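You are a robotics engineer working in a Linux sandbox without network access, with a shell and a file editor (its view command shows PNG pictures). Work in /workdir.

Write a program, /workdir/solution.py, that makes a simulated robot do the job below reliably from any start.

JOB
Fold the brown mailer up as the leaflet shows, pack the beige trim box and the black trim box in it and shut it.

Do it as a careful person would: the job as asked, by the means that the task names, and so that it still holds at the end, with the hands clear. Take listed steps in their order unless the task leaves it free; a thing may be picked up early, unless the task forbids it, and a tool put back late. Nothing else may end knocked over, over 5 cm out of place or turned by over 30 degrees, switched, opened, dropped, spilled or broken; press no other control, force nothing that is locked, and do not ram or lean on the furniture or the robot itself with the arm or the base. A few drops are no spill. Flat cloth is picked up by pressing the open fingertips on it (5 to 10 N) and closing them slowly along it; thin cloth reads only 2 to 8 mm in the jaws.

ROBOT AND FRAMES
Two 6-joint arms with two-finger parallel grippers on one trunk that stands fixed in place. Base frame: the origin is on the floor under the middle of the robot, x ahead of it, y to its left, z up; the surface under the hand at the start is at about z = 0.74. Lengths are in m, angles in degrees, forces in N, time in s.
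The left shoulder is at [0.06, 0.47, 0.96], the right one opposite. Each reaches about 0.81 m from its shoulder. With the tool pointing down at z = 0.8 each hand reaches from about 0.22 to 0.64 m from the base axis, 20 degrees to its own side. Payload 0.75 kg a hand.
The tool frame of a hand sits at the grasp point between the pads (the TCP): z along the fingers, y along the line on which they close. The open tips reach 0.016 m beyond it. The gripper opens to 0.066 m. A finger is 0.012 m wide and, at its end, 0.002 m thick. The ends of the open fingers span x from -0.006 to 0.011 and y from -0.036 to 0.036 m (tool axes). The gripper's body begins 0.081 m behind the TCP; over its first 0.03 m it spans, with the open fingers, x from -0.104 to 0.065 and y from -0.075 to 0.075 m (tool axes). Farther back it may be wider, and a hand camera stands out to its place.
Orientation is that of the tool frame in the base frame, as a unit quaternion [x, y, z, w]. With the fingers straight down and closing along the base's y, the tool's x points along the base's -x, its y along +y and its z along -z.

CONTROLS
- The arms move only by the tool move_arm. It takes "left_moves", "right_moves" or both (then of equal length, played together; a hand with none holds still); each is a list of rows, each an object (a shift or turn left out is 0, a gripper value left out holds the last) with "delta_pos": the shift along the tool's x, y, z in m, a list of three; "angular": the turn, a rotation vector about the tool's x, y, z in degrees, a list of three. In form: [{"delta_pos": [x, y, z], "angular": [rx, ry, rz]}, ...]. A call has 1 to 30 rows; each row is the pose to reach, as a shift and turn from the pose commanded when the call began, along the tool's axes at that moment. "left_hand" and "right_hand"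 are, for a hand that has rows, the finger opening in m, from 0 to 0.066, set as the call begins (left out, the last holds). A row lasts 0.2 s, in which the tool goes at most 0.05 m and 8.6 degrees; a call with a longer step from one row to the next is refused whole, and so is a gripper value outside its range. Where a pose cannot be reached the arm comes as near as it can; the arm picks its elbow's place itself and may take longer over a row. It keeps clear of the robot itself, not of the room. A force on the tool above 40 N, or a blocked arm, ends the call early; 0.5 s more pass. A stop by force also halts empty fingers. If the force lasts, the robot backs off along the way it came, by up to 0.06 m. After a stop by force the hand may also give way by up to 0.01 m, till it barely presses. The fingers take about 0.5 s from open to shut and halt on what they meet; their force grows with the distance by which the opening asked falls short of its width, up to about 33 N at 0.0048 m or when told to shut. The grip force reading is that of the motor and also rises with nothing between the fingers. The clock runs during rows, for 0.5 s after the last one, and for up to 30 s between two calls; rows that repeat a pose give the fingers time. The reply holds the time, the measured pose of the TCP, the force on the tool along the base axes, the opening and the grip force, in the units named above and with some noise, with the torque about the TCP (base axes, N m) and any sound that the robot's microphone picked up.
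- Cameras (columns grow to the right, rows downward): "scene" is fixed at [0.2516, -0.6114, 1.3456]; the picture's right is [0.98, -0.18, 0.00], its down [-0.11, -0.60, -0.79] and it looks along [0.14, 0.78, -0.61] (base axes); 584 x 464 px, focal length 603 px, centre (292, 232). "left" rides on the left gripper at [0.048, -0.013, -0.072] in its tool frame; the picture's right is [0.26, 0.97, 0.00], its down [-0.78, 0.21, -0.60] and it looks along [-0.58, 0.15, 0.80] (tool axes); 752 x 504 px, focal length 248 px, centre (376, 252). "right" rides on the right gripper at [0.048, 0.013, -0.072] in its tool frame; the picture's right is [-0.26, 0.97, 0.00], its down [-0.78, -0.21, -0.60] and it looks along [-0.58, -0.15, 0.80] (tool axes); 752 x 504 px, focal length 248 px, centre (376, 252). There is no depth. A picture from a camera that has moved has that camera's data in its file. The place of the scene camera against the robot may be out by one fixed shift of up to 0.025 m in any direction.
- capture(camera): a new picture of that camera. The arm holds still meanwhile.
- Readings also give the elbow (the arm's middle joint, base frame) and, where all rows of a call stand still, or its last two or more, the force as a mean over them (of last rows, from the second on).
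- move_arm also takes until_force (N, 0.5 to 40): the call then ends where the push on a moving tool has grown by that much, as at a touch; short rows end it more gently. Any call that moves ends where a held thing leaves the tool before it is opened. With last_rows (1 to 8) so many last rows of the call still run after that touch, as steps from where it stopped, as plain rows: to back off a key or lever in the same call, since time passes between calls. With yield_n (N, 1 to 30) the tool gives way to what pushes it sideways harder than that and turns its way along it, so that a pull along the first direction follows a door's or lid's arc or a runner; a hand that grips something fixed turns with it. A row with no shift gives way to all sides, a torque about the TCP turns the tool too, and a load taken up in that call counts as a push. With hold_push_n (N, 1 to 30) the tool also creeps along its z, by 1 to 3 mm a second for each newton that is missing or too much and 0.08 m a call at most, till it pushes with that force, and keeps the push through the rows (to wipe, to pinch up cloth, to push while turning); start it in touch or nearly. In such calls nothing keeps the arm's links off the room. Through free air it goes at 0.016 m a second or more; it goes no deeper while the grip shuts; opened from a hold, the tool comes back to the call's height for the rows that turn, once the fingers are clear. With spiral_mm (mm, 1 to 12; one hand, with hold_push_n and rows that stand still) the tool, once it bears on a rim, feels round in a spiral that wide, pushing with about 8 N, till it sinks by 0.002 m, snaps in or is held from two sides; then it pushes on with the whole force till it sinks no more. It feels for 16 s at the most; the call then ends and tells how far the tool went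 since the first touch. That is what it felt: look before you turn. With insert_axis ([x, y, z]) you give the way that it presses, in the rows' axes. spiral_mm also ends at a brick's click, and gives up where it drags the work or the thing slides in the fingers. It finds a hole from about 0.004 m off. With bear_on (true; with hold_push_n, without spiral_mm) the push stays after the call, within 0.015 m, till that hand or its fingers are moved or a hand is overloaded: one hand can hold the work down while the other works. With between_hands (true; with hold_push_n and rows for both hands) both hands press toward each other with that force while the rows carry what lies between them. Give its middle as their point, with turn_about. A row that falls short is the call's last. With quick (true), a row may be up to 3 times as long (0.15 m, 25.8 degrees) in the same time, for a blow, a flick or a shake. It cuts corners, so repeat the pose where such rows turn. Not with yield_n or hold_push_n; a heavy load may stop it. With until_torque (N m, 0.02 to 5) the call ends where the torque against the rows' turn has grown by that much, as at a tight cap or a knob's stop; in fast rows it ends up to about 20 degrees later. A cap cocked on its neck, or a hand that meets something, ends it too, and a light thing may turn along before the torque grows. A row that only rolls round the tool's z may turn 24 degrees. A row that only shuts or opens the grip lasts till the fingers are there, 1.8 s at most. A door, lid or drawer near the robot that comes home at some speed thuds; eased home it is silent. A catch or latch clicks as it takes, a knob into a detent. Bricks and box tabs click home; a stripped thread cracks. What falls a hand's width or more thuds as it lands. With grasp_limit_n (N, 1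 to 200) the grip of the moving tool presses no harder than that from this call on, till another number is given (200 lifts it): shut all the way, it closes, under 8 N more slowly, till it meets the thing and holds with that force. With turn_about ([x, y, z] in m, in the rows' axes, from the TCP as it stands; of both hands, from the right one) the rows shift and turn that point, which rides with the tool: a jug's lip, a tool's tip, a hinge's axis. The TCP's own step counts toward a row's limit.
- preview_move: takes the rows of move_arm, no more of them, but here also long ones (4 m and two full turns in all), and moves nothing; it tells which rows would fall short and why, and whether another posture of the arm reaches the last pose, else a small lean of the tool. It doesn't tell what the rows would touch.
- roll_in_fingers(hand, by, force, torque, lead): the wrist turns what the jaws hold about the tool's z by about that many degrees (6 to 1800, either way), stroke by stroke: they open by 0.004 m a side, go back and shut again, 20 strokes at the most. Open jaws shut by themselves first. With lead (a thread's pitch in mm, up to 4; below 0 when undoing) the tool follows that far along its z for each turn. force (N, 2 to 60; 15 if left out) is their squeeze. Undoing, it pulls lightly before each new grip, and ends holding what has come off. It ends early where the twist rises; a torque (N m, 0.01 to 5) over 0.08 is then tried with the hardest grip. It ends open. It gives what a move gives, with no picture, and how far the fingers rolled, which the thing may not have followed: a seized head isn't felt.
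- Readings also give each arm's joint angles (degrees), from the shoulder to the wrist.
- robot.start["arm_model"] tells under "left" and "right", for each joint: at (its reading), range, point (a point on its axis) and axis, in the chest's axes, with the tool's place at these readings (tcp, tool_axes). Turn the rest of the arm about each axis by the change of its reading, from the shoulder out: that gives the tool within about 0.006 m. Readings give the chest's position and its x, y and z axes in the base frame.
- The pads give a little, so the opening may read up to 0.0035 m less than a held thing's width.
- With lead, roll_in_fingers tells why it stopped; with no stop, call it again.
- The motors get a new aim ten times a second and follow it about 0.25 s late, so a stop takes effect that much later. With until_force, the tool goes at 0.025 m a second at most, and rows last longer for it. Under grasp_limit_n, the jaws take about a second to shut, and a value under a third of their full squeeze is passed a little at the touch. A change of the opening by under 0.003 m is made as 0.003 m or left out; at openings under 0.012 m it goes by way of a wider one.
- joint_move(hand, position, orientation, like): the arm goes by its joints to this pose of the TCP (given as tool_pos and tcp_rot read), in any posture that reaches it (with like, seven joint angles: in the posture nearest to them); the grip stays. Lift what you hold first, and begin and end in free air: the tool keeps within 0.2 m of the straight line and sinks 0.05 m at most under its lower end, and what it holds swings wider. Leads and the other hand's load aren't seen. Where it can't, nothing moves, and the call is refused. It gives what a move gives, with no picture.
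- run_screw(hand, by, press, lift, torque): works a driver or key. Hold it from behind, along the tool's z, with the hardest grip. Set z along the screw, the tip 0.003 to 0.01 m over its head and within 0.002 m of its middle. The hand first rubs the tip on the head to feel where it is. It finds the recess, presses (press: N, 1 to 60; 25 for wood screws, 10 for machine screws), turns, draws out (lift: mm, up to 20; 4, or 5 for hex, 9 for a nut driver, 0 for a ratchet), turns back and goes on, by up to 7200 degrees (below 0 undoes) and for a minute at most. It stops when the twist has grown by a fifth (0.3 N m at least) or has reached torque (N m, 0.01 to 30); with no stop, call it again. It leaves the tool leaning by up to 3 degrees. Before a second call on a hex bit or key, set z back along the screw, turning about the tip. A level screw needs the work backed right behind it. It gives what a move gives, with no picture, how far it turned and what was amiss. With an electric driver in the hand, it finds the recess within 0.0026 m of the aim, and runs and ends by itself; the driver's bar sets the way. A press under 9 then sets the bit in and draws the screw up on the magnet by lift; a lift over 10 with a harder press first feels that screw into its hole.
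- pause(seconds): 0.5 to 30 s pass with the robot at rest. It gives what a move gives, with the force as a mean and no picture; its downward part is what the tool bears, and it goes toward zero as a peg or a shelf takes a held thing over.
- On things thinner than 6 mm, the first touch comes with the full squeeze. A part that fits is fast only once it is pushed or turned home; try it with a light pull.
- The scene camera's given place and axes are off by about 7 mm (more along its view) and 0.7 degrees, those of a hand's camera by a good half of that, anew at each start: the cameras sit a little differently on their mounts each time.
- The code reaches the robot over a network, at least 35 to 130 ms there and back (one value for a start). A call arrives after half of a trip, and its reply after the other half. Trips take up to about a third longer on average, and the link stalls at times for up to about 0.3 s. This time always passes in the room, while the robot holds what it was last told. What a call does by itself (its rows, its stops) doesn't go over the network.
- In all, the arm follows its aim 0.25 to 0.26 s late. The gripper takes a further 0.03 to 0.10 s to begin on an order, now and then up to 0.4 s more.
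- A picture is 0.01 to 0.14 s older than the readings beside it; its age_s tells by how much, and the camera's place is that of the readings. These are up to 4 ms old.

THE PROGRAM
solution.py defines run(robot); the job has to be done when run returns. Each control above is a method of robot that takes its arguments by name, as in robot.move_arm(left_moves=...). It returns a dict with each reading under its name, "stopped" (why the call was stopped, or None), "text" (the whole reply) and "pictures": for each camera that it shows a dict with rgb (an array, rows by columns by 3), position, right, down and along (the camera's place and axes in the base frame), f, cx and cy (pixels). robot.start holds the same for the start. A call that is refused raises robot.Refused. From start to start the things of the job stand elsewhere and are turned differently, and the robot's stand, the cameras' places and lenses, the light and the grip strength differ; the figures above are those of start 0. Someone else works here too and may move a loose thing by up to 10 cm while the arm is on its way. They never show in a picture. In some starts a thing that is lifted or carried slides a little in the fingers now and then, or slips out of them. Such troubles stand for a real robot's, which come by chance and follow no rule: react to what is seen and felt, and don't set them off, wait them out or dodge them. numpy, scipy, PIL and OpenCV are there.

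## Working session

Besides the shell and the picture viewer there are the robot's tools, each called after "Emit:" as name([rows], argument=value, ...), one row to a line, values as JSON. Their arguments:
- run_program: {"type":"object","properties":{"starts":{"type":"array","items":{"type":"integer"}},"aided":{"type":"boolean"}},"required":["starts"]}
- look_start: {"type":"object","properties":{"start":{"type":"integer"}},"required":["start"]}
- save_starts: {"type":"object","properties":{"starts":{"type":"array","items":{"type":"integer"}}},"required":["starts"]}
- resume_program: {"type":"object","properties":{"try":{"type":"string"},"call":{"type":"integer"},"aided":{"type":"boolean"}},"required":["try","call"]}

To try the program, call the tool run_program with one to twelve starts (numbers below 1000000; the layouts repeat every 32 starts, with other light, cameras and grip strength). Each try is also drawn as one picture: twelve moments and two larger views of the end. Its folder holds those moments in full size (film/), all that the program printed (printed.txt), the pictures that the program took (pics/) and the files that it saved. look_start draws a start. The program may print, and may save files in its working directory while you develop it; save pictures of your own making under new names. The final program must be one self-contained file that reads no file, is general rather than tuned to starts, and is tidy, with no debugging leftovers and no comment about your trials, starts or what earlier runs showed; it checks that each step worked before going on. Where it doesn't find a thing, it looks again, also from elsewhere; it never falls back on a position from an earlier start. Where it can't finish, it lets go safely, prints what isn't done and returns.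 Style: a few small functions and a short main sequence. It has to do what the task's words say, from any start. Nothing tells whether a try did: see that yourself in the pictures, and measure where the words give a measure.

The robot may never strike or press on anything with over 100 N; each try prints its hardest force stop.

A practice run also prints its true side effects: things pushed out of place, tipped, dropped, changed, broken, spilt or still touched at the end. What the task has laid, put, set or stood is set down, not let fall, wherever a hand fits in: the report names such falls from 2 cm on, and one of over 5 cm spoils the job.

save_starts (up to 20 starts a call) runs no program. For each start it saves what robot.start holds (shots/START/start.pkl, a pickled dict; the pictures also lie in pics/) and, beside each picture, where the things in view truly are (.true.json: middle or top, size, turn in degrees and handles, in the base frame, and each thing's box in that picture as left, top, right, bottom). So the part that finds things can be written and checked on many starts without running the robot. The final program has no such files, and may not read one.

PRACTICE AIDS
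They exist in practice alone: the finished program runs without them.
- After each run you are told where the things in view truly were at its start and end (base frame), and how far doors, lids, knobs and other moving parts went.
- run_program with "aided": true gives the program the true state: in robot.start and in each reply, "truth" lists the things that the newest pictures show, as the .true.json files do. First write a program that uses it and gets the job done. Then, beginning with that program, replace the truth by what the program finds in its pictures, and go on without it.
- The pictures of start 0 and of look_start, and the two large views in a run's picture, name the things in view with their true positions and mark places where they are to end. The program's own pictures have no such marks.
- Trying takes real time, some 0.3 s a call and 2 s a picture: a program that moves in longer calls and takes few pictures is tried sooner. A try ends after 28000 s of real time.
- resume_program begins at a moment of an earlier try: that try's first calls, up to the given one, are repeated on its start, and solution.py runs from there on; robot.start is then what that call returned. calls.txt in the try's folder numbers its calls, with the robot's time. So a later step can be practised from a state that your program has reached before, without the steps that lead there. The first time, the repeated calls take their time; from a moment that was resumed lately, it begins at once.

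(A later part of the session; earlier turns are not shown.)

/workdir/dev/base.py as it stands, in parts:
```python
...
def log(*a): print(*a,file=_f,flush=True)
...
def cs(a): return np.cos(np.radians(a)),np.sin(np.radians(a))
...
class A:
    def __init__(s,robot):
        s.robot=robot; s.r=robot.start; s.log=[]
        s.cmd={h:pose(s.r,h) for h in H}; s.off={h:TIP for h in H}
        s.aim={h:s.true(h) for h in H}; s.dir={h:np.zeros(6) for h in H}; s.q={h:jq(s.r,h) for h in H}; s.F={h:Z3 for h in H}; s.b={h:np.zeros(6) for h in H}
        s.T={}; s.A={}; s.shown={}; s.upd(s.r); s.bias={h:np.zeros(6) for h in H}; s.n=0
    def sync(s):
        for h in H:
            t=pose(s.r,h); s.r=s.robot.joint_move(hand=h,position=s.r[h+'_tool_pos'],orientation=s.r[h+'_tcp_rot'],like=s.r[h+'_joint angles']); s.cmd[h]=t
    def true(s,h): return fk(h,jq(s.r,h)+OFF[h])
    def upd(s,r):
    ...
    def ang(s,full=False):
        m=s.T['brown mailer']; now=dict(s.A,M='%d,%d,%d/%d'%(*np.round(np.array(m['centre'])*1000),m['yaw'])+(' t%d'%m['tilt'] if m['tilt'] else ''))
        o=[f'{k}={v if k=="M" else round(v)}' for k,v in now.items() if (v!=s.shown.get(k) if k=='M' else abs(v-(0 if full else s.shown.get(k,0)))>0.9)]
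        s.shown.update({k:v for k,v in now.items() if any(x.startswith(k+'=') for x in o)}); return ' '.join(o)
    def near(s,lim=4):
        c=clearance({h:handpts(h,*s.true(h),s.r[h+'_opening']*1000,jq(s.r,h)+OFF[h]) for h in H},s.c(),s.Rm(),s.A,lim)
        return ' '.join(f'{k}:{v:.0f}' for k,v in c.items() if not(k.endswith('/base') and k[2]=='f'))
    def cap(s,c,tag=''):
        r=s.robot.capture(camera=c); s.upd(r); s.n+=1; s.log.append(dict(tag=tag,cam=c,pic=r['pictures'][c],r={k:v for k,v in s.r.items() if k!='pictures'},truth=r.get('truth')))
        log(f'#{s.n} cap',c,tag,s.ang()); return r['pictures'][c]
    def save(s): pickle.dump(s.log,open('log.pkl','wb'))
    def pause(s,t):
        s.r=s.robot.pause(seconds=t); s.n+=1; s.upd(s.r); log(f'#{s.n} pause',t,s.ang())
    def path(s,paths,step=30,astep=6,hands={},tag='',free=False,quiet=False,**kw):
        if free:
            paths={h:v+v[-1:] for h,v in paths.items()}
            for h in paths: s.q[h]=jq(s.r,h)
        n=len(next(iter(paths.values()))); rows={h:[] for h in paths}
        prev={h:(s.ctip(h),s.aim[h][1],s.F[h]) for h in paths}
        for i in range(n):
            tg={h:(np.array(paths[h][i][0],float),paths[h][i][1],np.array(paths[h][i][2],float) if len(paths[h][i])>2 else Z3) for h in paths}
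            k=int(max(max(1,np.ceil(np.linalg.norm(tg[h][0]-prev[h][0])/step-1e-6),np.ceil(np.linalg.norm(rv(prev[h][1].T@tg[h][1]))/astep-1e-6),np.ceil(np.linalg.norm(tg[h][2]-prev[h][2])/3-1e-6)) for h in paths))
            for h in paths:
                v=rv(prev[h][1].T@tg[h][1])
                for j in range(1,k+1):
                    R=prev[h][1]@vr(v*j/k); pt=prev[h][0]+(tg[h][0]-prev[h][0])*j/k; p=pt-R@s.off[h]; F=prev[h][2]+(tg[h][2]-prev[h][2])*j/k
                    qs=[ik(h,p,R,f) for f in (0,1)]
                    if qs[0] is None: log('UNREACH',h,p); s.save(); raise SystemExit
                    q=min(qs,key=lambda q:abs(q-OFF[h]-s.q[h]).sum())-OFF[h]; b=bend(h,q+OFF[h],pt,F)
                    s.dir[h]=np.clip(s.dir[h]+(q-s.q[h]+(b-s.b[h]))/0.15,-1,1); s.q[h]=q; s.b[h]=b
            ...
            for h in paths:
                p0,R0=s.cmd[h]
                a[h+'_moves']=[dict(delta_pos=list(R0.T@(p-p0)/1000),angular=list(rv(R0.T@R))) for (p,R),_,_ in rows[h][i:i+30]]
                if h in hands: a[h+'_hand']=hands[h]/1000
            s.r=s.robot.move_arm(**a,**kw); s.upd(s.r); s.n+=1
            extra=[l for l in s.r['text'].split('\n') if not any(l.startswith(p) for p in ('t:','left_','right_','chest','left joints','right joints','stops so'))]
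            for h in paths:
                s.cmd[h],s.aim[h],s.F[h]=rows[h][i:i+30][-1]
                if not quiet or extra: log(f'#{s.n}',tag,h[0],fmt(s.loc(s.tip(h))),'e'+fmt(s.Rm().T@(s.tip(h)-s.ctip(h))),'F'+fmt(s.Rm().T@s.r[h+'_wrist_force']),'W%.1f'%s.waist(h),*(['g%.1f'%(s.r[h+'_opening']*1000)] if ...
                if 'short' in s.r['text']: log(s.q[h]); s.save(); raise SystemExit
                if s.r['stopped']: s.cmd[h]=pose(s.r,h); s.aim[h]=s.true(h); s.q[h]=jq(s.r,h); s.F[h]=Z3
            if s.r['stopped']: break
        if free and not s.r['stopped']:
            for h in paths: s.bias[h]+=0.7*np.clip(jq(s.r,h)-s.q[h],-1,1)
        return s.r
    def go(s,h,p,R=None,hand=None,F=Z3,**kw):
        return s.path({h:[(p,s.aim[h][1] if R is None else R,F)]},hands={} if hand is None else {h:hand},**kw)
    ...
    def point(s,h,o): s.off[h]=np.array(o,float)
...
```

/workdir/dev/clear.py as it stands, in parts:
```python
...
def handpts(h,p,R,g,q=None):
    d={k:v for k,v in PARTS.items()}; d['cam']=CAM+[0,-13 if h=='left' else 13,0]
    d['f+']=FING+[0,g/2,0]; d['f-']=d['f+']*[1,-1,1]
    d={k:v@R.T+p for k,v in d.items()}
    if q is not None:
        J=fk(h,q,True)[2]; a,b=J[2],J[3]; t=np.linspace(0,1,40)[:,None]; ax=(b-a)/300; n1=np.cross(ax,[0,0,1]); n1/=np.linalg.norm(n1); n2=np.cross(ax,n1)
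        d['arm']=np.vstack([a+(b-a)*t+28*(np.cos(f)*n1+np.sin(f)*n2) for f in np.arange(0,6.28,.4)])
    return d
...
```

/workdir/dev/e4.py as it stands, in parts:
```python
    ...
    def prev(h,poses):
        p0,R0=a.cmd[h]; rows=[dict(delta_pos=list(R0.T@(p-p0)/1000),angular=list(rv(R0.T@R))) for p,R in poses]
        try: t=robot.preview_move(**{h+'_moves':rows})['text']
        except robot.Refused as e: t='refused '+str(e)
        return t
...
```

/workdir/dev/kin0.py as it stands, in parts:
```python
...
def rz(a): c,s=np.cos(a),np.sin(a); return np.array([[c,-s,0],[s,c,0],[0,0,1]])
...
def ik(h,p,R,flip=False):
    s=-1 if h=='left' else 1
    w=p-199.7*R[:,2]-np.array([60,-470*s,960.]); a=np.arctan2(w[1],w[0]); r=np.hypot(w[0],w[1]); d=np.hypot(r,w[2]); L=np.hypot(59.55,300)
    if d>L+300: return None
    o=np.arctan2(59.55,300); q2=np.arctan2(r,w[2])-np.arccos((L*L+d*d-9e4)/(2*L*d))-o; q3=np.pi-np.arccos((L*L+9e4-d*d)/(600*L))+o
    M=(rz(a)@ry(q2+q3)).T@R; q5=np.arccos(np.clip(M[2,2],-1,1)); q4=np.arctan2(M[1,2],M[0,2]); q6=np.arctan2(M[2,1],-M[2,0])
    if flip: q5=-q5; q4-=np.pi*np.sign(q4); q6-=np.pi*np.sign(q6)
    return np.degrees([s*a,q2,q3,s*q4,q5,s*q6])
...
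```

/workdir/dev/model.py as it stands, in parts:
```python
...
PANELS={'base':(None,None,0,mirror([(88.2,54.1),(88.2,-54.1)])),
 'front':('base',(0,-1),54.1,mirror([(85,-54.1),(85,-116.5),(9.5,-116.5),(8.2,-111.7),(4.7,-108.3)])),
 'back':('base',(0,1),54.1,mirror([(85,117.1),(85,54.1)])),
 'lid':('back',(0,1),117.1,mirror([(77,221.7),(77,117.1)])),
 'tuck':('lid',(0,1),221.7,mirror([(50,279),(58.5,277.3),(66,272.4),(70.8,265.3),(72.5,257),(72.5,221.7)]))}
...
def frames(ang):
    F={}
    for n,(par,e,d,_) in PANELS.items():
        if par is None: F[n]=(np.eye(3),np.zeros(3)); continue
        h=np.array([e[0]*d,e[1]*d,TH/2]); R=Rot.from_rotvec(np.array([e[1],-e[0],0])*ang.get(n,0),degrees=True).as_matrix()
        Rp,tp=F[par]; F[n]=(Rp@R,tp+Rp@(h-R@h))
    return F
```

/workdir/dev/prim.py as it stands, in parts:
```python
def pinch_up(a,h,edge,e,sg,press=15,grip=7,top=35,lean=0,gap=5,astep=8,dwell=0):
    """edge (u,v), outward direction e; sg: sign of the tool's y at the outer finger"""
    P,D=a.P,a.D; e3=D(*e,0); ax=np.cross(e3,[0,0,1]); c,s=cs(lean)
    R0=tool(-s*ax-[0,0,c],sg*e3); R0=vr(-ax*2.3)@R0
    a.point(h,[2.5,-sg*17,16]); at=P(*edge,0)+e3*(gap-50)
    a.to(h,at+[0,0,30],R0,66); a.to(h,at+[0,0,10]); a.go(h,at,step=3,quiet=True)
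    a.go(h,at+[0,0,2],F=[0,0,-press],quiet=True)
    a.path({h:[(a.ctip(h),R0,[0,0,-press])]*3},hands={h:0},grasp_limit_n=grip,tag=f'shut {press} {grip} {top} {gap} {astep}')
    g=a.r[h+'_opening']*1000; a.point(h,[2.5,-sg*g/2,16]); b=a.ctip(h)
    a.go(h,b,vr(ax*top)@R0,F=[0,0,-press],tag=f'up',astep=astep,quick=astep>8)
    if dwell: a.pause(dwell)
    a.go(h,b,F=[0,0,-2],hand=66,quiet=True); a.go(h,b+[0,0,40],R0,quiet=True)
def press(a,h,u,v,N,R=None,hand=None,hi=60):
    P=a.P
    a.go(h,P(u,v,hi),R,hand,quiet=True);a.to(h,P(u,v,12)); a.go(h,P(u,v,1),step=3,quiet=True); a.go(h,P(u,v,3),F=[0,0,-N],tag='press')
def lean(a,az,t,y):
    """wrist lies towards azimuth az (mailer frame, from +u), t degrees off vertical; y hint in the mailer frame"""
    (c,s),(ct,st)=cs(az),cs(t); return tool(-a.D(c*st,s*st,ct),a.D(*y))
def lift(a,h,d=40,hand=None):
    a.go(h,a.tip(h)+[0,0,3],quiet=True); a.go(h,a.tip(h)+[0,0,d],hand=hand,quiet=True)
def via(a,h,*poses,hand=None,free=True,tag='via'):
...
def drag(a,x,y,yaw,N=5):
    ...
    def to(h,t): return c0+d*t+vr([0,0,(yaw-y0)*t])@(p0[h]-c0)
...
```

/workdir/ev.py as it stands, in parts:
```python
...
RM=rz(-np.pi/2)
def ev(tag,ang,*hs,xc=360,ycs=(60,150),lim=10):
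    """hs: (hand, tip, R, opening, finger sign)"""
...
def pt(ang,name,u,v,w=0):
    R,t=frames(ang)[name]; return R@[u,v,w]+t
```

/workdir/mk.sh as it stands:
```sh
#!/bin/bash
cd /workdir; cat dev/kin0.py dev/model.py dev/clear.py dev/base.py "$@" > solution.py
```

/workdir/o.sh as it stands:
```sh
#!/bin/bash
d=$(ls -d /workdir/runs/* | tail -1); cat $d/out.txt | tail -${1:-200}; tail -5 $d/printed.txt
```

Emit:
resume_program(try="032_start18", call=30, aided=true)

```text
start 18: the program crashed; ended at 84 s after 17 calls; force stops 0; side effects: ml box is still touched; ml box left dust is still touched; picture: runs/033_start18/film.png
truly, at the start (base frame, m): brown mailer middle [0.35, 0.003, 0.741], turned -99.0 degrees; trim box middle [0.355, -0.294, 0.75], turned -82.0 degrees; brown mailer inside top [0.354, 0.003, 0.743], turned -99.0 degrees; trim box middle [0.471, -0.305, 0.75], turned 148.0 degrees; brown mailer front wall middle [0.265, 0.017, 0.741], turned to 0.0 degrees (shut 90.0, open 0.0); brown mailer back wall middle [0.434, -0.01, 0.741], turned to -0.0 degrees (shut 90.0, open 0.0); brown mailer left outer wall middle [0.368, 0.122, 0.741], turned to -0.0 degrees (shut 90.0, open 0.0); brown mailer right outer wall middle [0.331, -0.115, 0.741], turned to -0.0 degrees (shut 90.0, open 0.0); brown mailer left front ear middle [0.283, 0.124, 0.741], turned to -0.0 degrees (shut 90.0, open 0.0); brown mailer left back ear middle [0.449, 0.098, 0.741], turned to 0.0 degrees (shut 90.0, open 0.0); brown mailer right front ear middle [0.25, -0.091, 0.741], turned to -0.0 degrees (shut 90.0, open 0.0); brown mailer right back ear middle [0.416, -0.117, 0.741], turned to 0.0 degrees (shut 90.0, open 0.0); brown mailer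 left wall top middle [0.373, 0.156, 0.741], turned to 0.0 degrees (shut 90.0, open 0.0); brown mailer right wall top middle [0.326, -0.15, 0.741], turned to 0.0 degrees (shut 90.0, open 0.0); brown mailer lid middle [0.517, -0.023, 0.741], turned to -0.0 degrees (shut 90.0, open 0.0); brown mailer left inner wall middle [0.379, 0.19, 0.741], turned to 0.0 degrees (shut 90.0, open 0.0)
truly, at the end (base frame, m): brown mailer middle [0.326, 0.086, 0.741], turned -81.0 degrees; trim box middle [0.355, -0.294, 0.75], turned -82.0 degrees; brown mailer inside top [0.33, 0.087, 0.743], turned -81.0 degrees; trim box middle [0.471, -0.305, 0.75], turned 148.0 degrees; brown mailer left back ear middle [0.376, 0.203, 0.769], turned to 19.4 degrees (shut 90.0, open 0.0); brown mailer left lid wing middle [0.438, 0.206, 0.828], turned to 3.7 degrees (shut 90.0, open 0.0); brown mailer front wall middle [0.242, 0.072, 0.742], turned to 1.3 degrees (shut 90.0, open 0.0); brown mailer back wall middle [0.4, 0.098, 0.765], turned to 47.8 degrees (shut 90.0, open 0.0); brown mailer right outer wall middle [0.345, -0.032, 0.742], turned to 0.6 degrees (shut 90.0, open 0.0); brown mailer left outer wall middle [0.306, 0.205, 0.742], turned to 0.1 degrees (shut 90.0, open 0.0); brown mailer lid middle [0.455, 0.107, 0.827], turned to 0.4 degrees (shut 90.0, open 0.0); brown mailer right front ear middle [0.26, -0.035, 0.743], turned to 1.4 degrees (shut 90.0, open 0.0); brown mailer left wall top middle [0.301, 0.239, 0.742], turned to 0.5 degrees (shut 90.0, open 0.0); brown mailer right back ear middle [0.416, -0.009, 0.764], turned to 0.0 degrees (shut 90.0, open 0.0); brown mailer right wall top middle [0.351, -0.067, 0.742], turned to 0.3 degrees (shut 90.0, open 0.0); brown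 mailer left inner wall middle [0.295, 0.273, 0.742], turned to -0.0 degrees (shut 90.0, open 0.0)
truly, parts that move: brown mailer front wall turns from 90 (shut) to 0 (open) degrees: 0 at the start, 0 to 3.9 on the way, 1.3 at the end; brown mailer back wall turns from 90 (shut) to 0 (open) degrees: -0 at the start, -0 to 72.5 on the way, 47.8 at the end; brown mailer left outer wall turns from 90 (shut) to 0 (open) degrees: -0 at the start, -0.2 to 0.1 on the way, 0.1 at the end; brown mailer right outer wall turns from 90 (shut) to 0 (open) degrees: -0 at the start, -0 to 1.8 on the way, 0.6 at the end; brown mailer left front ear turns from 90 (shut) to 0 (open) degrees: -0 at the start, -0 to 0.1 on the way, 0.1 at the end; brown mailer left back ear turns from 90 (shut) to 0 (open) degrees: 0 at the start, 0 to 43.9 on the way, 19.4 at the end; brown mailer right front ear turns from 90 (shut) to 0 (open) degrees: -0 at the start, -0 to 1.5 on the way, 1.4 at the end; brown mailer right back ear turns from 90 (shut) to 0 (open) degrees: 0 at the start, 0 to 0 on the way, 0 at the end
Traceback (most recent call last):
  File "solution.py", line 246, in run
    lift(a,'right'); via(a,'right',(P(165,0,40),lean(a,-10,10,(0,-1,0))),hand=66); press(a,'right',165,0,22,hi=30)
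    ~~~~^^^^^^^^^^^
  File "solution.py", line 217, in lift
    a.go(h,a.tip(h)+[0,0,3],quiet=True); a.go(h,a.tip(h)+[0,0,d],hand=hand,quiet=True)
    ~~~~^^^^^^^^^^^^^^^^^^^^^^^^^^^^^^^
  File "solution.py", line 179, in go
    return s.path({h:[(p,s.aim[h][1] if R is None else R,F)]},hands={} if hand is None else {h:hand},**kw)
           ~~~~~~^^^^^^^^^^^^^^^^^^^^^^^^^^^^^^^^^^^^^^^^^^^^^^^^^^^^^^^^^^^^^^^^^^^^^^^^^^^^^^^^^^^^^^^^^
  File "solution.py", line 167, in path
    s.r=s.robot.move_arm(**a,**kw); s.upd(s.r); s.n+=1
        ~~~~~~~~~~~~~~~~^^^^^^^^^^
Refused: row 1 steps farther than a row can; nothing moved
```

```bash
cd /workdir && ./o.sh 70 | cut -c1-170
```

```text
#1 in l (-119 115 -1) e(-24 12 -3) F(-11 -5 11) W9.7 g64.8 bearL=18 M=344,80,741/-92 | 
#2 in -87 l (-104 113 -0) e(-17 10 -2) F(-12 -6 12) W8.5 g64.8  | l.f+/bearL:1
#3 in -80 l (-86 106 -0) e(-6 3 -3) F(-9 -4 8) W5.8 g65.2 bearL=28 | l.f+/back:1 l.f+/bearL:0
#4 in -72 l (-82 103 0) e(-8 2 -5) F(-10 -4 6) W6.9 bearL=30 back=4 M=345,79,742/-93 | l.f+/back:1 l.f+/bearL:1
#5 in -68 l (-79 100 0) e(-8 0 -8) F(-9 -5 3) W6.6 back=6 M=347,78,742/-94 | l.f+/back:1 l.f+/bearL:1
#6 20 l (-78 97 5) e(-8 -1 -11) F(-4 -0 -5) W4.0 bearL=28 back=12 M=348,78,742/-95 t1 | l.f+/back:-0 l.f+/bearL:-1
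#7 30 l (-79 97 9) e(-10 -0 -15) F(-4 4 -9) W4.8 bearL=30 front=2 back=13 M=348,77,743/-95 t2 | l.f+/back:-0 l.f+/bearL:-1
#8 45 l (-80 92 19) e(-11 1 -16) F(-2 11 -10) W5.4 front=4 back=23 M=347,78,745/-95 t4 | l.f+/back:-0 l.f+/bearL:-1
#9 60 l (-81 86 28) e(-13 1 -15) F(-1 11 -8) W4.7 bearL=24 back=36 M=344,80,745/-93 t4 | l.f+/back:-1 l.f+/bearL:-1 l.f+/wingL:3
#10 75 l (-81 78 35) e(-12 4 -13) F(-2 11 -8) W5.3 wingL=-9 outerR=1 back=52 M=341,82,745/-91 t3 | l.f+/back:-1 l.f+/bearL:-1 l.f+/wingL:-0
#11 90 l (-81 70 39) e(-13 6 -12) F(-2 10 -8) W6.3 bearL=19 front=1 wingL=-5 fearR=2 back=66 M=336,84,745/-88 t2 | l.f+/back:-0 l.f+/bearL:-1 l.f+/wingL:-1
#12 102 l (-79 69 38) e(-13 9 -11) F(-4 11 -7) W8.2 q(90 60 -157) wingL=-4 back=72 M=328,86,744/-83 t2 | l.f+/back:-1 l.f+/bearL:-1 l.f+/wingL:-1
#13 pause 1 wingL=-3
#14 back l (-72 88 29) e(-2 -5 -7) F(-2 -5 3) W-0.5 wingL=4 back=48 M=326,86,741/-81 | l.f+/back:3 l.f+/bearL:3 l.f+/wingL:-0
           ~~~~~~~~~~~~^^
Refused: row 1 steps farther than a row can; nothing moved
```

```bash
cd /workdir && python3 - <<'EOF'
s=open('dev/base.py').read()
s=s.replace("""s.bias={h:np.zeros(6) for h in H}; s.n=0
""","""s.bias={h:np.zeros(6) for h in H}; s.n=0; s.states={}
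        if 'STATE' in globals(): s.__dict__.update(pickle.loads(STATE))
    def keep(s):
        s.states[s.n]=pickle.dumps({k:getattr(s,k) for k in 'cmd off aim dir q F b T A bias n'.split()}); pickle.dump(s.states,open('states.pkl','wb'))
""")
i=s.index("    def sync(s):"); j=s.index("    def true(")
s=s[:i]+s[j:]
s=s.replace("log(f'#{s.n} cap',c,tag,s.ang());","log(f'#{s.n} cap',c,tag,s.ang()); s.keep();")
s=s.replace("log(f'#{s.n} pause',t,s.ang())","log(f'#{s.n} pause',t,s.ang()); s.keep()")
s=s.replace("            if s.r['stopped']: break\n","            s.keep()\n            if s.r['stopped']: break\n")
s=s.replace("        return s.r\n    def go","        s.keep(); return s.r\n    def go")
s=s.replace("np.linalg.norm(tg[h][2]-prev[h][2])/3-1e-6","np.linalg.norm(tg[h][2]-prev[h][2])/3.5-1e-6")
s=s.replace("s.near() if h==list(paths)[-1] else ''","s.near(2) if h==list(paths)[-1] else ''")
s=s.replace("if not(k.endswith('/base') and k[2]=='f'))","if not(k[2]=='f' and s.F['left' if k[0]=='l' else 'right'][2]<-9))")
open('dev/base.py','w').write(s)
EOF
cat > rs.sh <<'EOF'
#!/bin/bash
# rs.sh RUN CALL scripts
cd /workdir; r=$1; n=$2; shift 2
python3 -c "
import pickle,glob
print('STATE='+repr(pickle.load(open(glob.glob('runs/$r*/states.pkl')[0],'rb'))[$n]))" > dev/_state.py
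./mk.sh dev/_state.py dev/prim.py "$@"
EOF
chmod +x rs.sh
python3 - <<'EOF'
s=open('/workdir/dev/prim.py').read()
s=s.replace("a.go(h,b,F=[0,0,-2],hand=66,quiet=True); a.go(h,b+[0,0,40],R0,quiet=True)","a.go(h,b+[0,0,2],hand=a.r[h+'_opening']*1000+4,quiet=True); a.go(h,b+[0,0,40],R0,quiet=True)")
open('/workdir/dev/prim.py','w').write(s)
EOF
cat > dev/e13.py <<'EOF'
def back1(a):
    P,D=a.P,a.D
    def at(th,u,r,az=0,t=60,N=0,push=0): c,s=cs(th); c2,s2=cs(min(th,100)); return P(u,54.1+r*c+1.5*s,r*s+1.3-1.3*c),lean(a,180-az,t,(0,s2,-c2)),D(push,-s*N,c*N)
    a.go('left',P(-110,96,5),step=8,tag='in')
    for u,w,f in ((-95,3,0),(-87,3,2),(-80,4,4),(-74,7,4)): a.go('left',P(u,96,w),F=D(f,0,0),step=4,tag=f'in {u}')
    for th,u in ((20,-74),(30,-74),(45,-74),(60,-75),(75,-76),(90,-76),(102,-76)):
        a.path({'left':[at(th,u,40,12*np.sin(np.radians(th))**3,N=3,push=2*(th<50))]},tag=str(th))
    a.pause(1)
    a.path({'left':[at(t,-76,40,11) for t in (80,60,48)]},tag='back')
    if a.A['back']<30: return
    lift(a,'right'); via(a,'right',(P(165,0,40),lean(a,-10,10,(0,-1,0))),hand=66); press(a,'right',165,0,22,hi=30)
    for th in (75,90,105,120,132): a.path({'left':[at(th,-73,49,10,N=2)]},tag=str(th))
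    a.pause(1)
    a.path({'left':[at(t,-73,49,11) for t in (110,90,75,62)]},tag='back')
    a.path({'left':[at(62,-160,75,11)]},tag='out')
    a.cap('scene'); a.save()
EOF
cat > dev/e12.py <<'EOF'
def run(robot):
    a=A(robot); P,D=a.P,a.D
    drag(a,333,112,-89)
    via(a,'left',(P(-100,80,70),lean(a,180,0,(-1,0,0))))
    pinch_up(a,'left',(-133.5,82),(-1,0),1,16,8,38,astep=8); log('set',a.A['bearL'])
    a.point('left',[2.5,33,16]); via(a,'left',(P(-170,96,40),lean(a,180,60,(-1,0,0))),hand=66)
    via(a,'right',(P(10,-10,50),lean(a,-30,27,(0,-1,0)))); press(a,'right',10,-10,25,hi=30)
    a.to('left',P(-142,96,10))
    back1(a)
EOF
./mk.sh dev/prim.py dev/e13.py dev/e12.py
```

```text
(no output)
```

Emit:
run_program(starts=[18], aided=true)

```text
start 18: the program ran to its end; ended at 102 s after 58 calls; force stops 0; side effects: ml box back is still touched; ml box right inner is still touched; picture: runs/034_start18/film.png
truly, at the start (base frame, m): brown mailer middle [0.35, 0.003, 0.741], turned -99.0 degrees; trim box middle [0.355, -0.294, 0.75], turned -82.0 degrees; brown mailer inside top [0.354, 0.003, 0.743], turned -99.0 degrees; trim box middle [0.471, -0.305, 0.75], turned 148.0 degrees; brown mailer front wall middle [0.265, 0.017, 0.741], turned to 0.0 degrees (shut 90.0, open 0.0); brown mailer back wall middle [0.434, -0.01, 0.741], turned to -0.0 degrees (shut 90.0, open 0.0); brown mailer left outer wall middle [0.368, 0.122, 0.741], turned to -0.0 degrees (shut 90.0, open 0.0); brown mailer right outer wall middle [0.331, -0.115, 0.741], turned to -0.0 degrees (shut 90.0, open 0.0); brown mailer left front ear middle [0.283, 0.124, 0.741], turned to -0.0 degrees (shut 90.0, open 0.0); brown mailer left back ear middle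 [0.449, 0.098, 0.741], turned to 0.0 degrees (shut 90.0, open 0.0); brown mailer right front ear middle [0.25, -0.091, 0.741], turned to -0.0 degrees (shut 90.0, open 0.0); brown mailer right back ear middle [0.416, -0.117, 0.741], turned to 0.0 degrees (shut 90.0, open 0.0); brown mailer left wall top middle [0.373, 0.156, 0.741], turned to 0.0 degrees (shut 90.0, open 0.0); brown mailer right wall top middle [0.326, -0.15, 0.741], turned to 0.0 degrees (shut 90.0, open 0.0); brown mailer lid middle [0.517, -0.023, 0.741], turned to -0.0 degrees (shut 90.0, open 0.0); brown mailer left inner wall middle [0.379, 0.19, 0.741], turned to 0.0 degrees (shut 90.0, open 0.0)
truly, at the end (base frame, m): brown mailer middle [0.279, 0.093, 0.746], turned -72.0 degrees; trim box middle [0.355, -0.294, 0.75], turned -82.0 degrees; brown mailer inside top [0.282, 0.094, 0.747], turned -72.0 degrees; trim box middle [0.471, -0.305, 0.75], turned 148.0 degrees; brown mailer right inner wall middle [0.337, -0.087, 0.741], turned to 1.0 degrees (shut 90.0, open 0.0); brown mailer right wall top middle [0.327, -0.054, 0.742], turned to 0.6 degrees (shut 90.0, open 0.0); brown mailer left back ear middle [0.293, 0.21, 0.78], turned to 19.7 degrees (shut 90.0, open 0.0); brown mailer right outer wall middle [0.316, -0.021, 0.742], turned to 0.3 degrees (shut 90.0, open 0.0); brown mailer left outer wall middle [0.241, 0.207, 0.75], turned to -0.0 degrees (shut 90.0, open 0.0); brown mailer left lid wing middle [0.315, 0.207, 0.864], turned to 1.3 degrees (shut 90.0, open 0.0); brown mailer right back ear middle [0.368, 0.007, 0.772], turned to 0.0 degrees (shut 90.0, open 0.0); brown mailer left wall top middle [0.23, 0.24, 0.751], turned to 0.2 degrees (shut 90.0, open 0.0); brown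 mailer back wall middle [0.335, 0.11, 0.777], turned to 81.5 degrees (shut 90.0, open 0.0); brown mailer right front ear middle [0.232, -0.037, 0.743], turned to 1.4 degrees (shut 90.0, open 0.0); brown mailer left inner wall middle [0.22, 0.273, 0.752], turned to -0.0 degrees (shut 90.0, open 0.0); brown mailer lid middle [0.347, 0.112, 0.86], turned to 0.2 degrees (shut 90.0, open 0.0)
truly, parts that move: brown mailer front wall turns from 90 (shut) to 0 (open) degrees: 0 at the start, 0 to 0 on the way, 0 at the end; brown mailer back wall turns from 90 (shut) to 0 (open) degrees: -0 at the start, -0 to 96 on the way, 81.5 at the end; brown mailer left outer wall turns from 90 (shut) to 0 (open) degrees: -0 at the start, -0.1 to -0 on the way, -0 at the end; brown mailer right outer wall turns from 90 (shut) to 0 (open) degrees: -0 at the start, -0 to 2 on the way, 0.3 at the end; brown mailer left front ear turns from 90 (shut) to 0 (open) degrees: -0 at the start, -0 to -0 on the way, 0 at the end; brown mailer left back ear turns from 90 (shut) to 0 (open) degrees: 0 at the start, 0 to 42.6 on the way, 19.7 at the end; brown mailer right front ear turns from 90 (shut) to 0 (open) degrees: -0 at the start, -0 to 1.8 on the way, 1.4 at the end; brown mailer right back ear turns from 90 (shut) to 0 (open) degrees: 0 at the start, 0 to 0 on the way, 0 at the end
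```

```bash
cd /workdir && ./o.sh 70 | cut -c1-170 | tail -n +7
```

```text
#7 drag r (136 3 3) e(4 4 1) F(9 -2 11) W3.9  | l.f+/outerL:-0 l.f-/outerL:-0 r.f+/outerR:-1 r.f-/outerR:-1
#8 up l (-143 -19 45) e(0 -0 1) F(-1 1 -5) W0.7 M=343,94,742/-93 | 
#8 up r (137 -1 38) e(1 -5 -4) F(-6 2 -5) W-0.5  | 
#9 via l (-102 81 70) e(-2 1 0) F(-6 -8 1) W1.1  | 
#10 via l (-102 81 71) e(-2 1 1) F(-5 -7 2) W1.1  | 
#18 shut 16 8 38 5 8 l (-86 84 1) e(1 0 -1) F(1 1 16) W-0.7 g60.8 M=343,95,742/-92 | 
#19 up l (-75 86 0) e(-2 2 -2) F(-3 -2 17) W0.3 g50.7 bearL=43 | 
set 18.4
#22 via l (-168 92 38) e(2 -4 -2) F(0 1 2) W-1.1 g65.5 bearL=18 M=344,94,742/-92 | 
#23 via r (13 -13 42) e(3 -3 -8) F(9 -4 3) W0.6  | 
#27 press r (9 -11 2) e(-1 -1 -1) F(1 1 26) W0.2 M=344,94,741/-92 | 
#30 in l (-112 97 4) e(-2 1 -1) F(-1 -7 5) W0.0  | l.f+/bearL:1
#31 in -95 l (-98 96 2) e(-3 0 -0) F(-3 -6 3) W0.2 bearL=22 | l.f+/bearL:1
#32 in -87 l (-89 96 2) e(-2 0 -0) F(-5 -6 3) W1.2 bearL=30 | l.f+/bearL:0
#33 in -80 l (-85 97 2) e(-5 1 -2) F(-8 -4 2) W3.8 back=4 | l.f+/back:0 l.f+/bearL:1
#34 in -74 l (-82 97 3) e(-9 1 -4) F(-8 -2 -5) W5.2 back=6 | l.f+/back:-0 l.f+/bearL:-0
#35 20 l (-82 96 9) e(-8 4 -4) F(-2 10 -13) W4.3 back=16 | l.f+/back:1 l.f+/bearL:0
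#36 30 l (-82 94 15) e(-8 4 -5) F(-2 10 -11) W4.6 back=24 | l.f+/back:-0 l.f+/bearL:0
#37 45 l (-82 88 24) e(-8 5 -4) F(-2 10 -11) W4.6 back=40 bearL=26 | l.f+/back:1 l.f+/bearL:0
#38 60 l (-82 81 32) e(-7 5 -3) F(-1 9 -7) W3.1 back=54 bearL=21 | l.f+/back:0 l.f+/bearL:1
#39 75 l (-82 69 38) e(-6 3 -2) F(-0 9 -6) W3.0 back=72 bearL=20 | l.f+/back:1 l.f+/bearL:2
#40 90 l (-80 58 40) e(-5 2 -1) F(2 9 -6) W2.5 back=88 | l.f+/back:1 l.f+/bearL:1
#41 102 l (-82 52 40) e(-4 4 -0) F(0 9 -4) W2.7 back=96 M=344,93,741/-92 | l.f+/back:0 l.f+/bearL:1 r.rail/lid:0
#42 pause 1 
#43 back l (-79 85 32) e(-3 3 1) F(-1 -6 3) W0.2 back=50 wingL=1 | l.f+/wingL:-1
#46 via r (166 -2 37) e(1 -2 -3) F(-8 5 -4) W0.2 g66.0 back=49 M=343,93,742/-92 | l.f+/bearL:1 l.f+/back:2 l.f+/wingL:-1
#51 press r (162 2 3) e(-2 1 -0) F(-8 6 22) W0.5 g65.4 back=47 M=342,91,742/-92 | l.f+/back:1 l.f+/bearL:2 l.f+/wingL:-0
#52 75 l (-76 72 47) e(-3 2 -1) F(-1 8 -6) W1.8 back=70 outerR=1 M=341,91,747/-92 t3 | l.f+/back:-1 l.f+/bearL:-0 l.f+/wingL:-0
#53 90 l (-75 62 50) e(-4 3 -1) F(-0 8 -6) W2.0 back=82 fearR=1 M=339,92,747/-91 t3 | l.f+/back:-0 l.f+/bearL:1 l.f+/wingL:1
#54 105 l (-75 62 48) e(-5 3 -1) F(-1 8 -6) W2.9 q(87 61 -157) back=83 M=327,93,745/-88 t2 | l.f+/back:-0 l.f+/wingL:1
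#55 120 l (-69 59 43) e(-3 4 -1) F(0 7 -6) W2.2 q(96 59 -164) back=87 M=310,94,743/-82 t1 | l.f+/back:-0
#56 132 l (-65 56 38) e(-1 4 -0) F(0 6 -3) W1.7 q(111 58 -174) back=90 outerR=0 M=288,94,742/-75 | l.f+/back:0
#57 pause 1 
#58 back l (-65 62 44) e(2 -29 -0) F(1 5 -7) W-10.3 left hand out of reach, approached as far as the arm can: row 2 (row 2: joint 6 at its end (1 is at the shoulder); sho
[  22.3    27.44  137.38  112.71   55.92 -135.6 ]
```

```bash
cd /workdir && cat >> ev.py <<'EOF'
# fast clearance: 2-D distance fields per panel
from scipy.ndimage import distance_transform_edt
SDF={}
for n,(_,_,_,poly) in PANELS.items():
    m=np.zeros((700,700),'u1'); cv2.fillPoly(m,[np.round(np.array(poly)+350).astype('i4')],1); SDF[n]=distance_transform_edt(1-m).astype('f4')
def gap(pts,F,skip=()):
    best=(99,'')
    for n,(R,t) in F.items():
        if n in skip: continue
        q=(pts-t)@R; m=abs(q[:,2]-1.3)<30
        if not m.any(): continue
        q=q[m]; i=np.clip(np.round(q[:,:2]+350).astype(int),0,699); d=np.hypot(SDF[n][i[:,1],i[:,0]],np.maximum(abs(q[:,2]-1.3)-1.3,0)).min()
        if d<best[0]: best=(d,n)
    return best
def local(h,tip,R,g=0,sg=0,cut=0):
    d=handpts(h,np.array(tip)-R@[2.5,sg*g/2,16],R,g); a=np.vstack(list(d.values()))
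    return a[np.linalg.norm(a-tip,axis=1)>=cut]
def arm(h,tip,R,xc,ycs=(60,150),g=0,sg=0):
    """smallest q5, smallest q3, largest |q6|, or None"""
    qs=[ik(h,np.array([xc,yc,740.])+RM@tip-RM@R@[2.5,sg*g/2,16],RM@R) for yc in ycs]
    if any(q is None for q in qs): return None
    qs=np.array(qs); return qs[:,4].min(),qs[:,2].min(),abs(qs[:,5]).max(),abs(qs[:,3]).max()
def trunk(a,xc): return np.linalg.norm(np.maximum(np.c_[a[:,1]+xc-170,a[:,2]-100],0),axis=1).min()
def orient(az,t,roll):
    """roll 0: y horizontal, D405 on top"""
    c,s=cs(az); R=lean(az,t,(s,-c,0)); return R@rz(np.radians(roll))
EOF
cat > t10.py <<'EOF'
from ev import *
FS={th:frames({'back':th}) for th in range(90,156,5)}
for xc in (345,390):
 for tip in ((10,-20),(10,-45),(35,-45),(10,-70),(35,-70),(10,-95),(35,-95)):
  res=[]; tip=np.array([*tip,2.6])
  for az in range(-70,31,15):
    for t in range(15,51,7):
      for roll in range(-180,180,20):
        R=orient(az,t,roll); k=arm('right',tip,R,xc)
        if k is None or k[0]<14 or k[1]<40 or k[2]>165 or k[3]>165: continue
        a=local('right',tip,R,cut=25)
        if a[:,2].min()<8 or trunk(a,xc)<18: continue
        a=a[::3]; m=85
        for th,F in FS.items():
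            if gap(a,F,('base','front','fearR','outerR','innerR','topR','outerL','topL','innerL','fearL'))[0]<4: break
            m=th
        res.append((m,round(k[0]),az,t,roll))
  print(xc,tip,sorted(res)[::-1][:4])
EOF
time python3 t10.py
```

```text
345 [ 10.  -20.    2.6] [(110, 38, -70, 43, 0), (110, 25, -55, 36, 160), (110, 25, -55, 36, 140), (110, 25, -55, 36, -20)]
345 [ 10.  -45.    2.6] [(110, 39, -70, 36, 40), (110, 39, -70, 36, 20), (110, 30, -55, 29, 80), (110, 26, -55, 36, 60)]
345 [ 35.  -45.    2.6] [(115, 15, -40, 43, 80), (110, 36, -70, 36, 40), (110, 36, -70, 36, 20), (110, 26, -55, 29, 80)]
345 [ 10.  -70.    2.6] [(110, 35, 20, 36, -60), (110, 35, 5, 22, -60), (110, 30, -10, 22, 0), (110, 30, -10, 22, -20)]
345 [ 35.  -70.    2.6] [(115, 35, 20, 29, -80), (115, 22, 5, 36, -140), (110, 45, 20, 15, -80), (110, 41, 5, 15, -40)]
345 [ 10.  -95.    2.6] [(115, 35, 20, 29, -40), (115, 34, 20, 43, 0), (115, 34, 20, 43, -180), (115, 33, 20, 36, 0)]
345 [ 35.  -95.    2.6] [(115, 43, 20, 15, -60), (115, 37, 20, 22, -40), (115, 34, 20, 43, 0), (115, 34, 20, 43, -180)]
390 [ 10.  -20.    2.6] [(120, 22, -55, 43, -180), (115, 24, -55, 36, -120), (115, 24, -55, 36, -140), (115, 24, -55, 36, -160)]
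390 [ 10.  -45.    2.6] [(125, 37, -70, 43, -80), (125, 37, -70, 43, -100), (125, 24, -55, 36, -180), (120, 30, -55, 29, -180)]
390 [ 35.  -45.    2.6] [(125, 35, -70, 43, -80), (125, 35, -70, 43, -100), (125, 21, -55, 36, -180), (120, 37, -70, 29, 160)]
390 [ 10.  -70.    2.6] [(125, 38, -70, 36, 60), (125, 30, -55, 29, 160), (125, 26, -55, 36, -40), (125, 26, -55, 36, -60)]
390 [ 35.  -70.    2.6] [(130, 35, -70, 36, 60), (130, 22, -55, 36, 60), (125, 37, -70, 29, 140), (125, 37, -70, 29, 60)]
390 [ 10.  -95.    2.6] [(130, 14, -40, 43, 80), (125, 32, -40, 22, 100), (125, 32, -40, 22, -40), (125, 31, -40, 22, 120)]
390 [ 35.  -95.    2.6] [(135, 24, -55, 36, 60), (135, 15, -40, 43, 80), (130, 27, -55, 29, 60), (125, 41, -70, 22, 60)]
real	0m8.749s
user	0m8.767s
sys	0m0.092s
```

```bash
cd /workdir && cat > t10.py <<'EOF'
from ev import *
hold=('right',(160,0,2),lean(0,15,(0,-1,0)),66,0)
for roll,az,t in ((0,180,30),(0,170,35),(90,180,30)):
 for th,r,d in ((48,215,40),(50,215,30),(70,205,22),(90,195,14),(110,185,4),(130,160,3),(145,140,3),(158,125,3)):
    ang={'back':th,'bearL':18}
    ev(f'{roll} {th}',ang,('left',pt(ang,'back',-10,54+r,-d),orient(az,t,roll),0,0),hold,xc=345)
EOF
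python3 t10.py | sed 's/r\.f.\/\(top\|inner\|outer\)R:-\?[0-9]*//g; s/r:q3=[-0-9,]*//g'
```

```text
0 48         l:q3=26,26,77,-63  | l:q3=55,30,69,-77  | l.f-/tuck:1    
0 50         l:q3=36,27,74,-64  | l:q3=59,30,68,-77  | l.f-/tuck:-1    
0 70         l:q3=63,27,65,-64  | l:q3=80,30,63,-76  | l.f-/tuck:-1    
0 90         l:q3=84,28,56,-62  | l:q3=98,31,56,-75  | l.f-/tuck:-1    
0 110        l:q3=100,29,46,-61  | l:q3=114,34,47,-74  | l.f+/tuck:3 l.f-/tuck:-1 r.d405/wingR:-1 r.d405/lid:8    
0 130        l:q3=111,34,34,-64  | l:q3=125,41,35,-81  | l.f+/lid:2 l.f-/lid:0 l.f-/tuck:2    
0 145        l:q3=115,42,27,-72  | l:q3=130,51,28,-92  | l.f+/lid:1 l.f-/lid:1    
0 158        l:q3=116,50,23,-81  | l:q3=131,63,25,-104  | l.f+/lid:1 l.f-/lid:0    
0 48         l:UNREACH  | l:q3=48,36,77,-88  | l.f-/tuck:8    
0 50         l:q3=25,33,82,-73  | l:q3=53,36,76,-88  | l.f-/tuck:4    
0 70         l:q3=60,35,70,-77  | l:q3=76,37,69,-89  | l.f-/tuck:2    
0 90         l:q3=82,36,60,-78  | l:q3=96,38,62,-90  | l.f-/tuck:1    
0 110        l:q3=100,39,50,-79  | l:q3=113,42,53,-92  | l.f+/tuck:4 l.f-/tuck:2 r.d405/wingR:-1 r.d405/lid:8    
0 130        l:q3=111,46,39,-87  | l:q3=124,50,42,-101  | l.f+/lid:2 l.f+/tuck:9 l.f-/lid:1 l.f-/tuck:3    
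0 145        l:q3=114,55,33,-96  | l:q3=128,59,36,-111  | l.f+/lid:1 l.f-/lid:0    
0 158        l:q3=115,62,30,-104  | l:q3=129,68,33,-121  | l.f+/lid:0 l.f-/lid:0    
90 48        l:q3=31,27,75,-154  | l:q3=57,30,68,-168  | l.f+/tuck:4 l.f-/tuck:1    
90 50        l:q3=38,27,73,-154  | l:q3=61,30,68,-167  | l.f+/tuck:1 l.f-/tuck:-1    
90 70        l:q3=65,27,64,-155  | l:q3=81,31,63,-167  | l.f+/tuck:-1 l.f-/tuck:-1    
90 90        l:q3=85,28,56,-153  | l:q3=99,32,56,-165  | l.f+/tuck:-1 l.f-/tuck:-1    
90 110       l:q3=101,29,45,-151  | l:q3=115,34,47,-165  | l.f+/tuck:-1 l.f-/tuck:-1 r.d405/wingR:-1 r.d405/lid:8    
90 130       l:q3=112,34,34,-155  | l:q3=126,41,35,-171  | l.f+/lid:-1 l.f+/tuck:0 l.f-/lid:-1 l.f-/tuck:-1    
90 145       l:q3=115,42,27,-163  | l:q3=130,52,28,177  | l.f+/lid:0 l.f-/lid:-1    
90 158       l:q3=117,51,23,-172  | l:q3=132,64,24,165  | l.f+/lid:1 l.f-/lid:0    
```

```bash
cd /workdir; ls; ls dev runs; wc -l dev/*.py *.py; cat mk.sh rs.sh o.sh
```

```text
cal006.pkl
dev
ev.py
geo.py
lay.py
mk.sh
mont.py
o.sh
pics
rect.py
rs.sh
runs
shots
solution.py
start0
t1.py
t10.py
t2.py
t3.py
t4.py
t5.py
t6.py
t7.py
t8.py
t9.py
dev:
base.py
clear.py
e1.py
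e10.py
e11.py
e12.py
e13.py
e2.py
e3.py
e4.py
e5.py
e6.py
e7.py
e8.py
e9.py
kin0.py
model.py
prim.py
trk0.py

runs:
003_start6
004_start18
005_start18
006_start18
007_start18
008_start18
009_start18
010_start18
011_start18
012_start18
013_start18
014_start18
015_start18
016_start18
017_start18
018_start18
019_start18
020_start18
021_start18
022_start18
023_start18
024_start18
025_start18
026_start18
027_start18
028_start18
029_start18
030_start18
031_start18
032_start18
033_start18
034_start18
  107 dev/base.py
   48 dev/clear.py
   24 dev/e1.py
   19 dev/e10.py
   10 dev/e11.py
    9 dev/e12.py
   16 dev/e13.py
   30 dev/e2.py
   17 dev/e3.py
   30 dev/e4.py
   20 dev/e5.py
   11 dev/e6.py
   17 dev/e7.py
   30 dev/e8.py
   11 dev/e9.py
   20 dev/kin0.py
   23 dev/model.py
   38 dev/prim.py
   59 dev/trk0.py
   52 ev.py
   26 geo.py
   19 lay.py
   17 mont.py
   14 rect.py
  261 solution.py
   16 t1.py
    6 t10.py
   11 t2.py
   17 t3.py
   32 t4.py
   22 t5.py
   22 t6.py
   21 t7.py
   10 t8.py
   32 t9.py
 1117 total
#!/bin/bash
cd /workdir; cat dev/kin0.py dev/model.py dev/clear.py dev/base.py "$@" > solution.py
#!/bin/bash
# rs.sh RUN CALL scripts
cd /workdir; r=$1; n=$2; shift 2
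python3 -c "
import pickle,glob
print('STATE='+repr(pickle.load(open(glob.glob('runs/$r*/states.pkl')[0],'rb'))[$n]))" > dev/_state.py
./mk.sh dev/_state.py dev/prim.py "$@"
#!/bin/bash
d=$(ls -d /workdir/runs/* | tail -1); cat $d/out.txt | tail -${1:-200}; tail -5 $d/printed.txt
```

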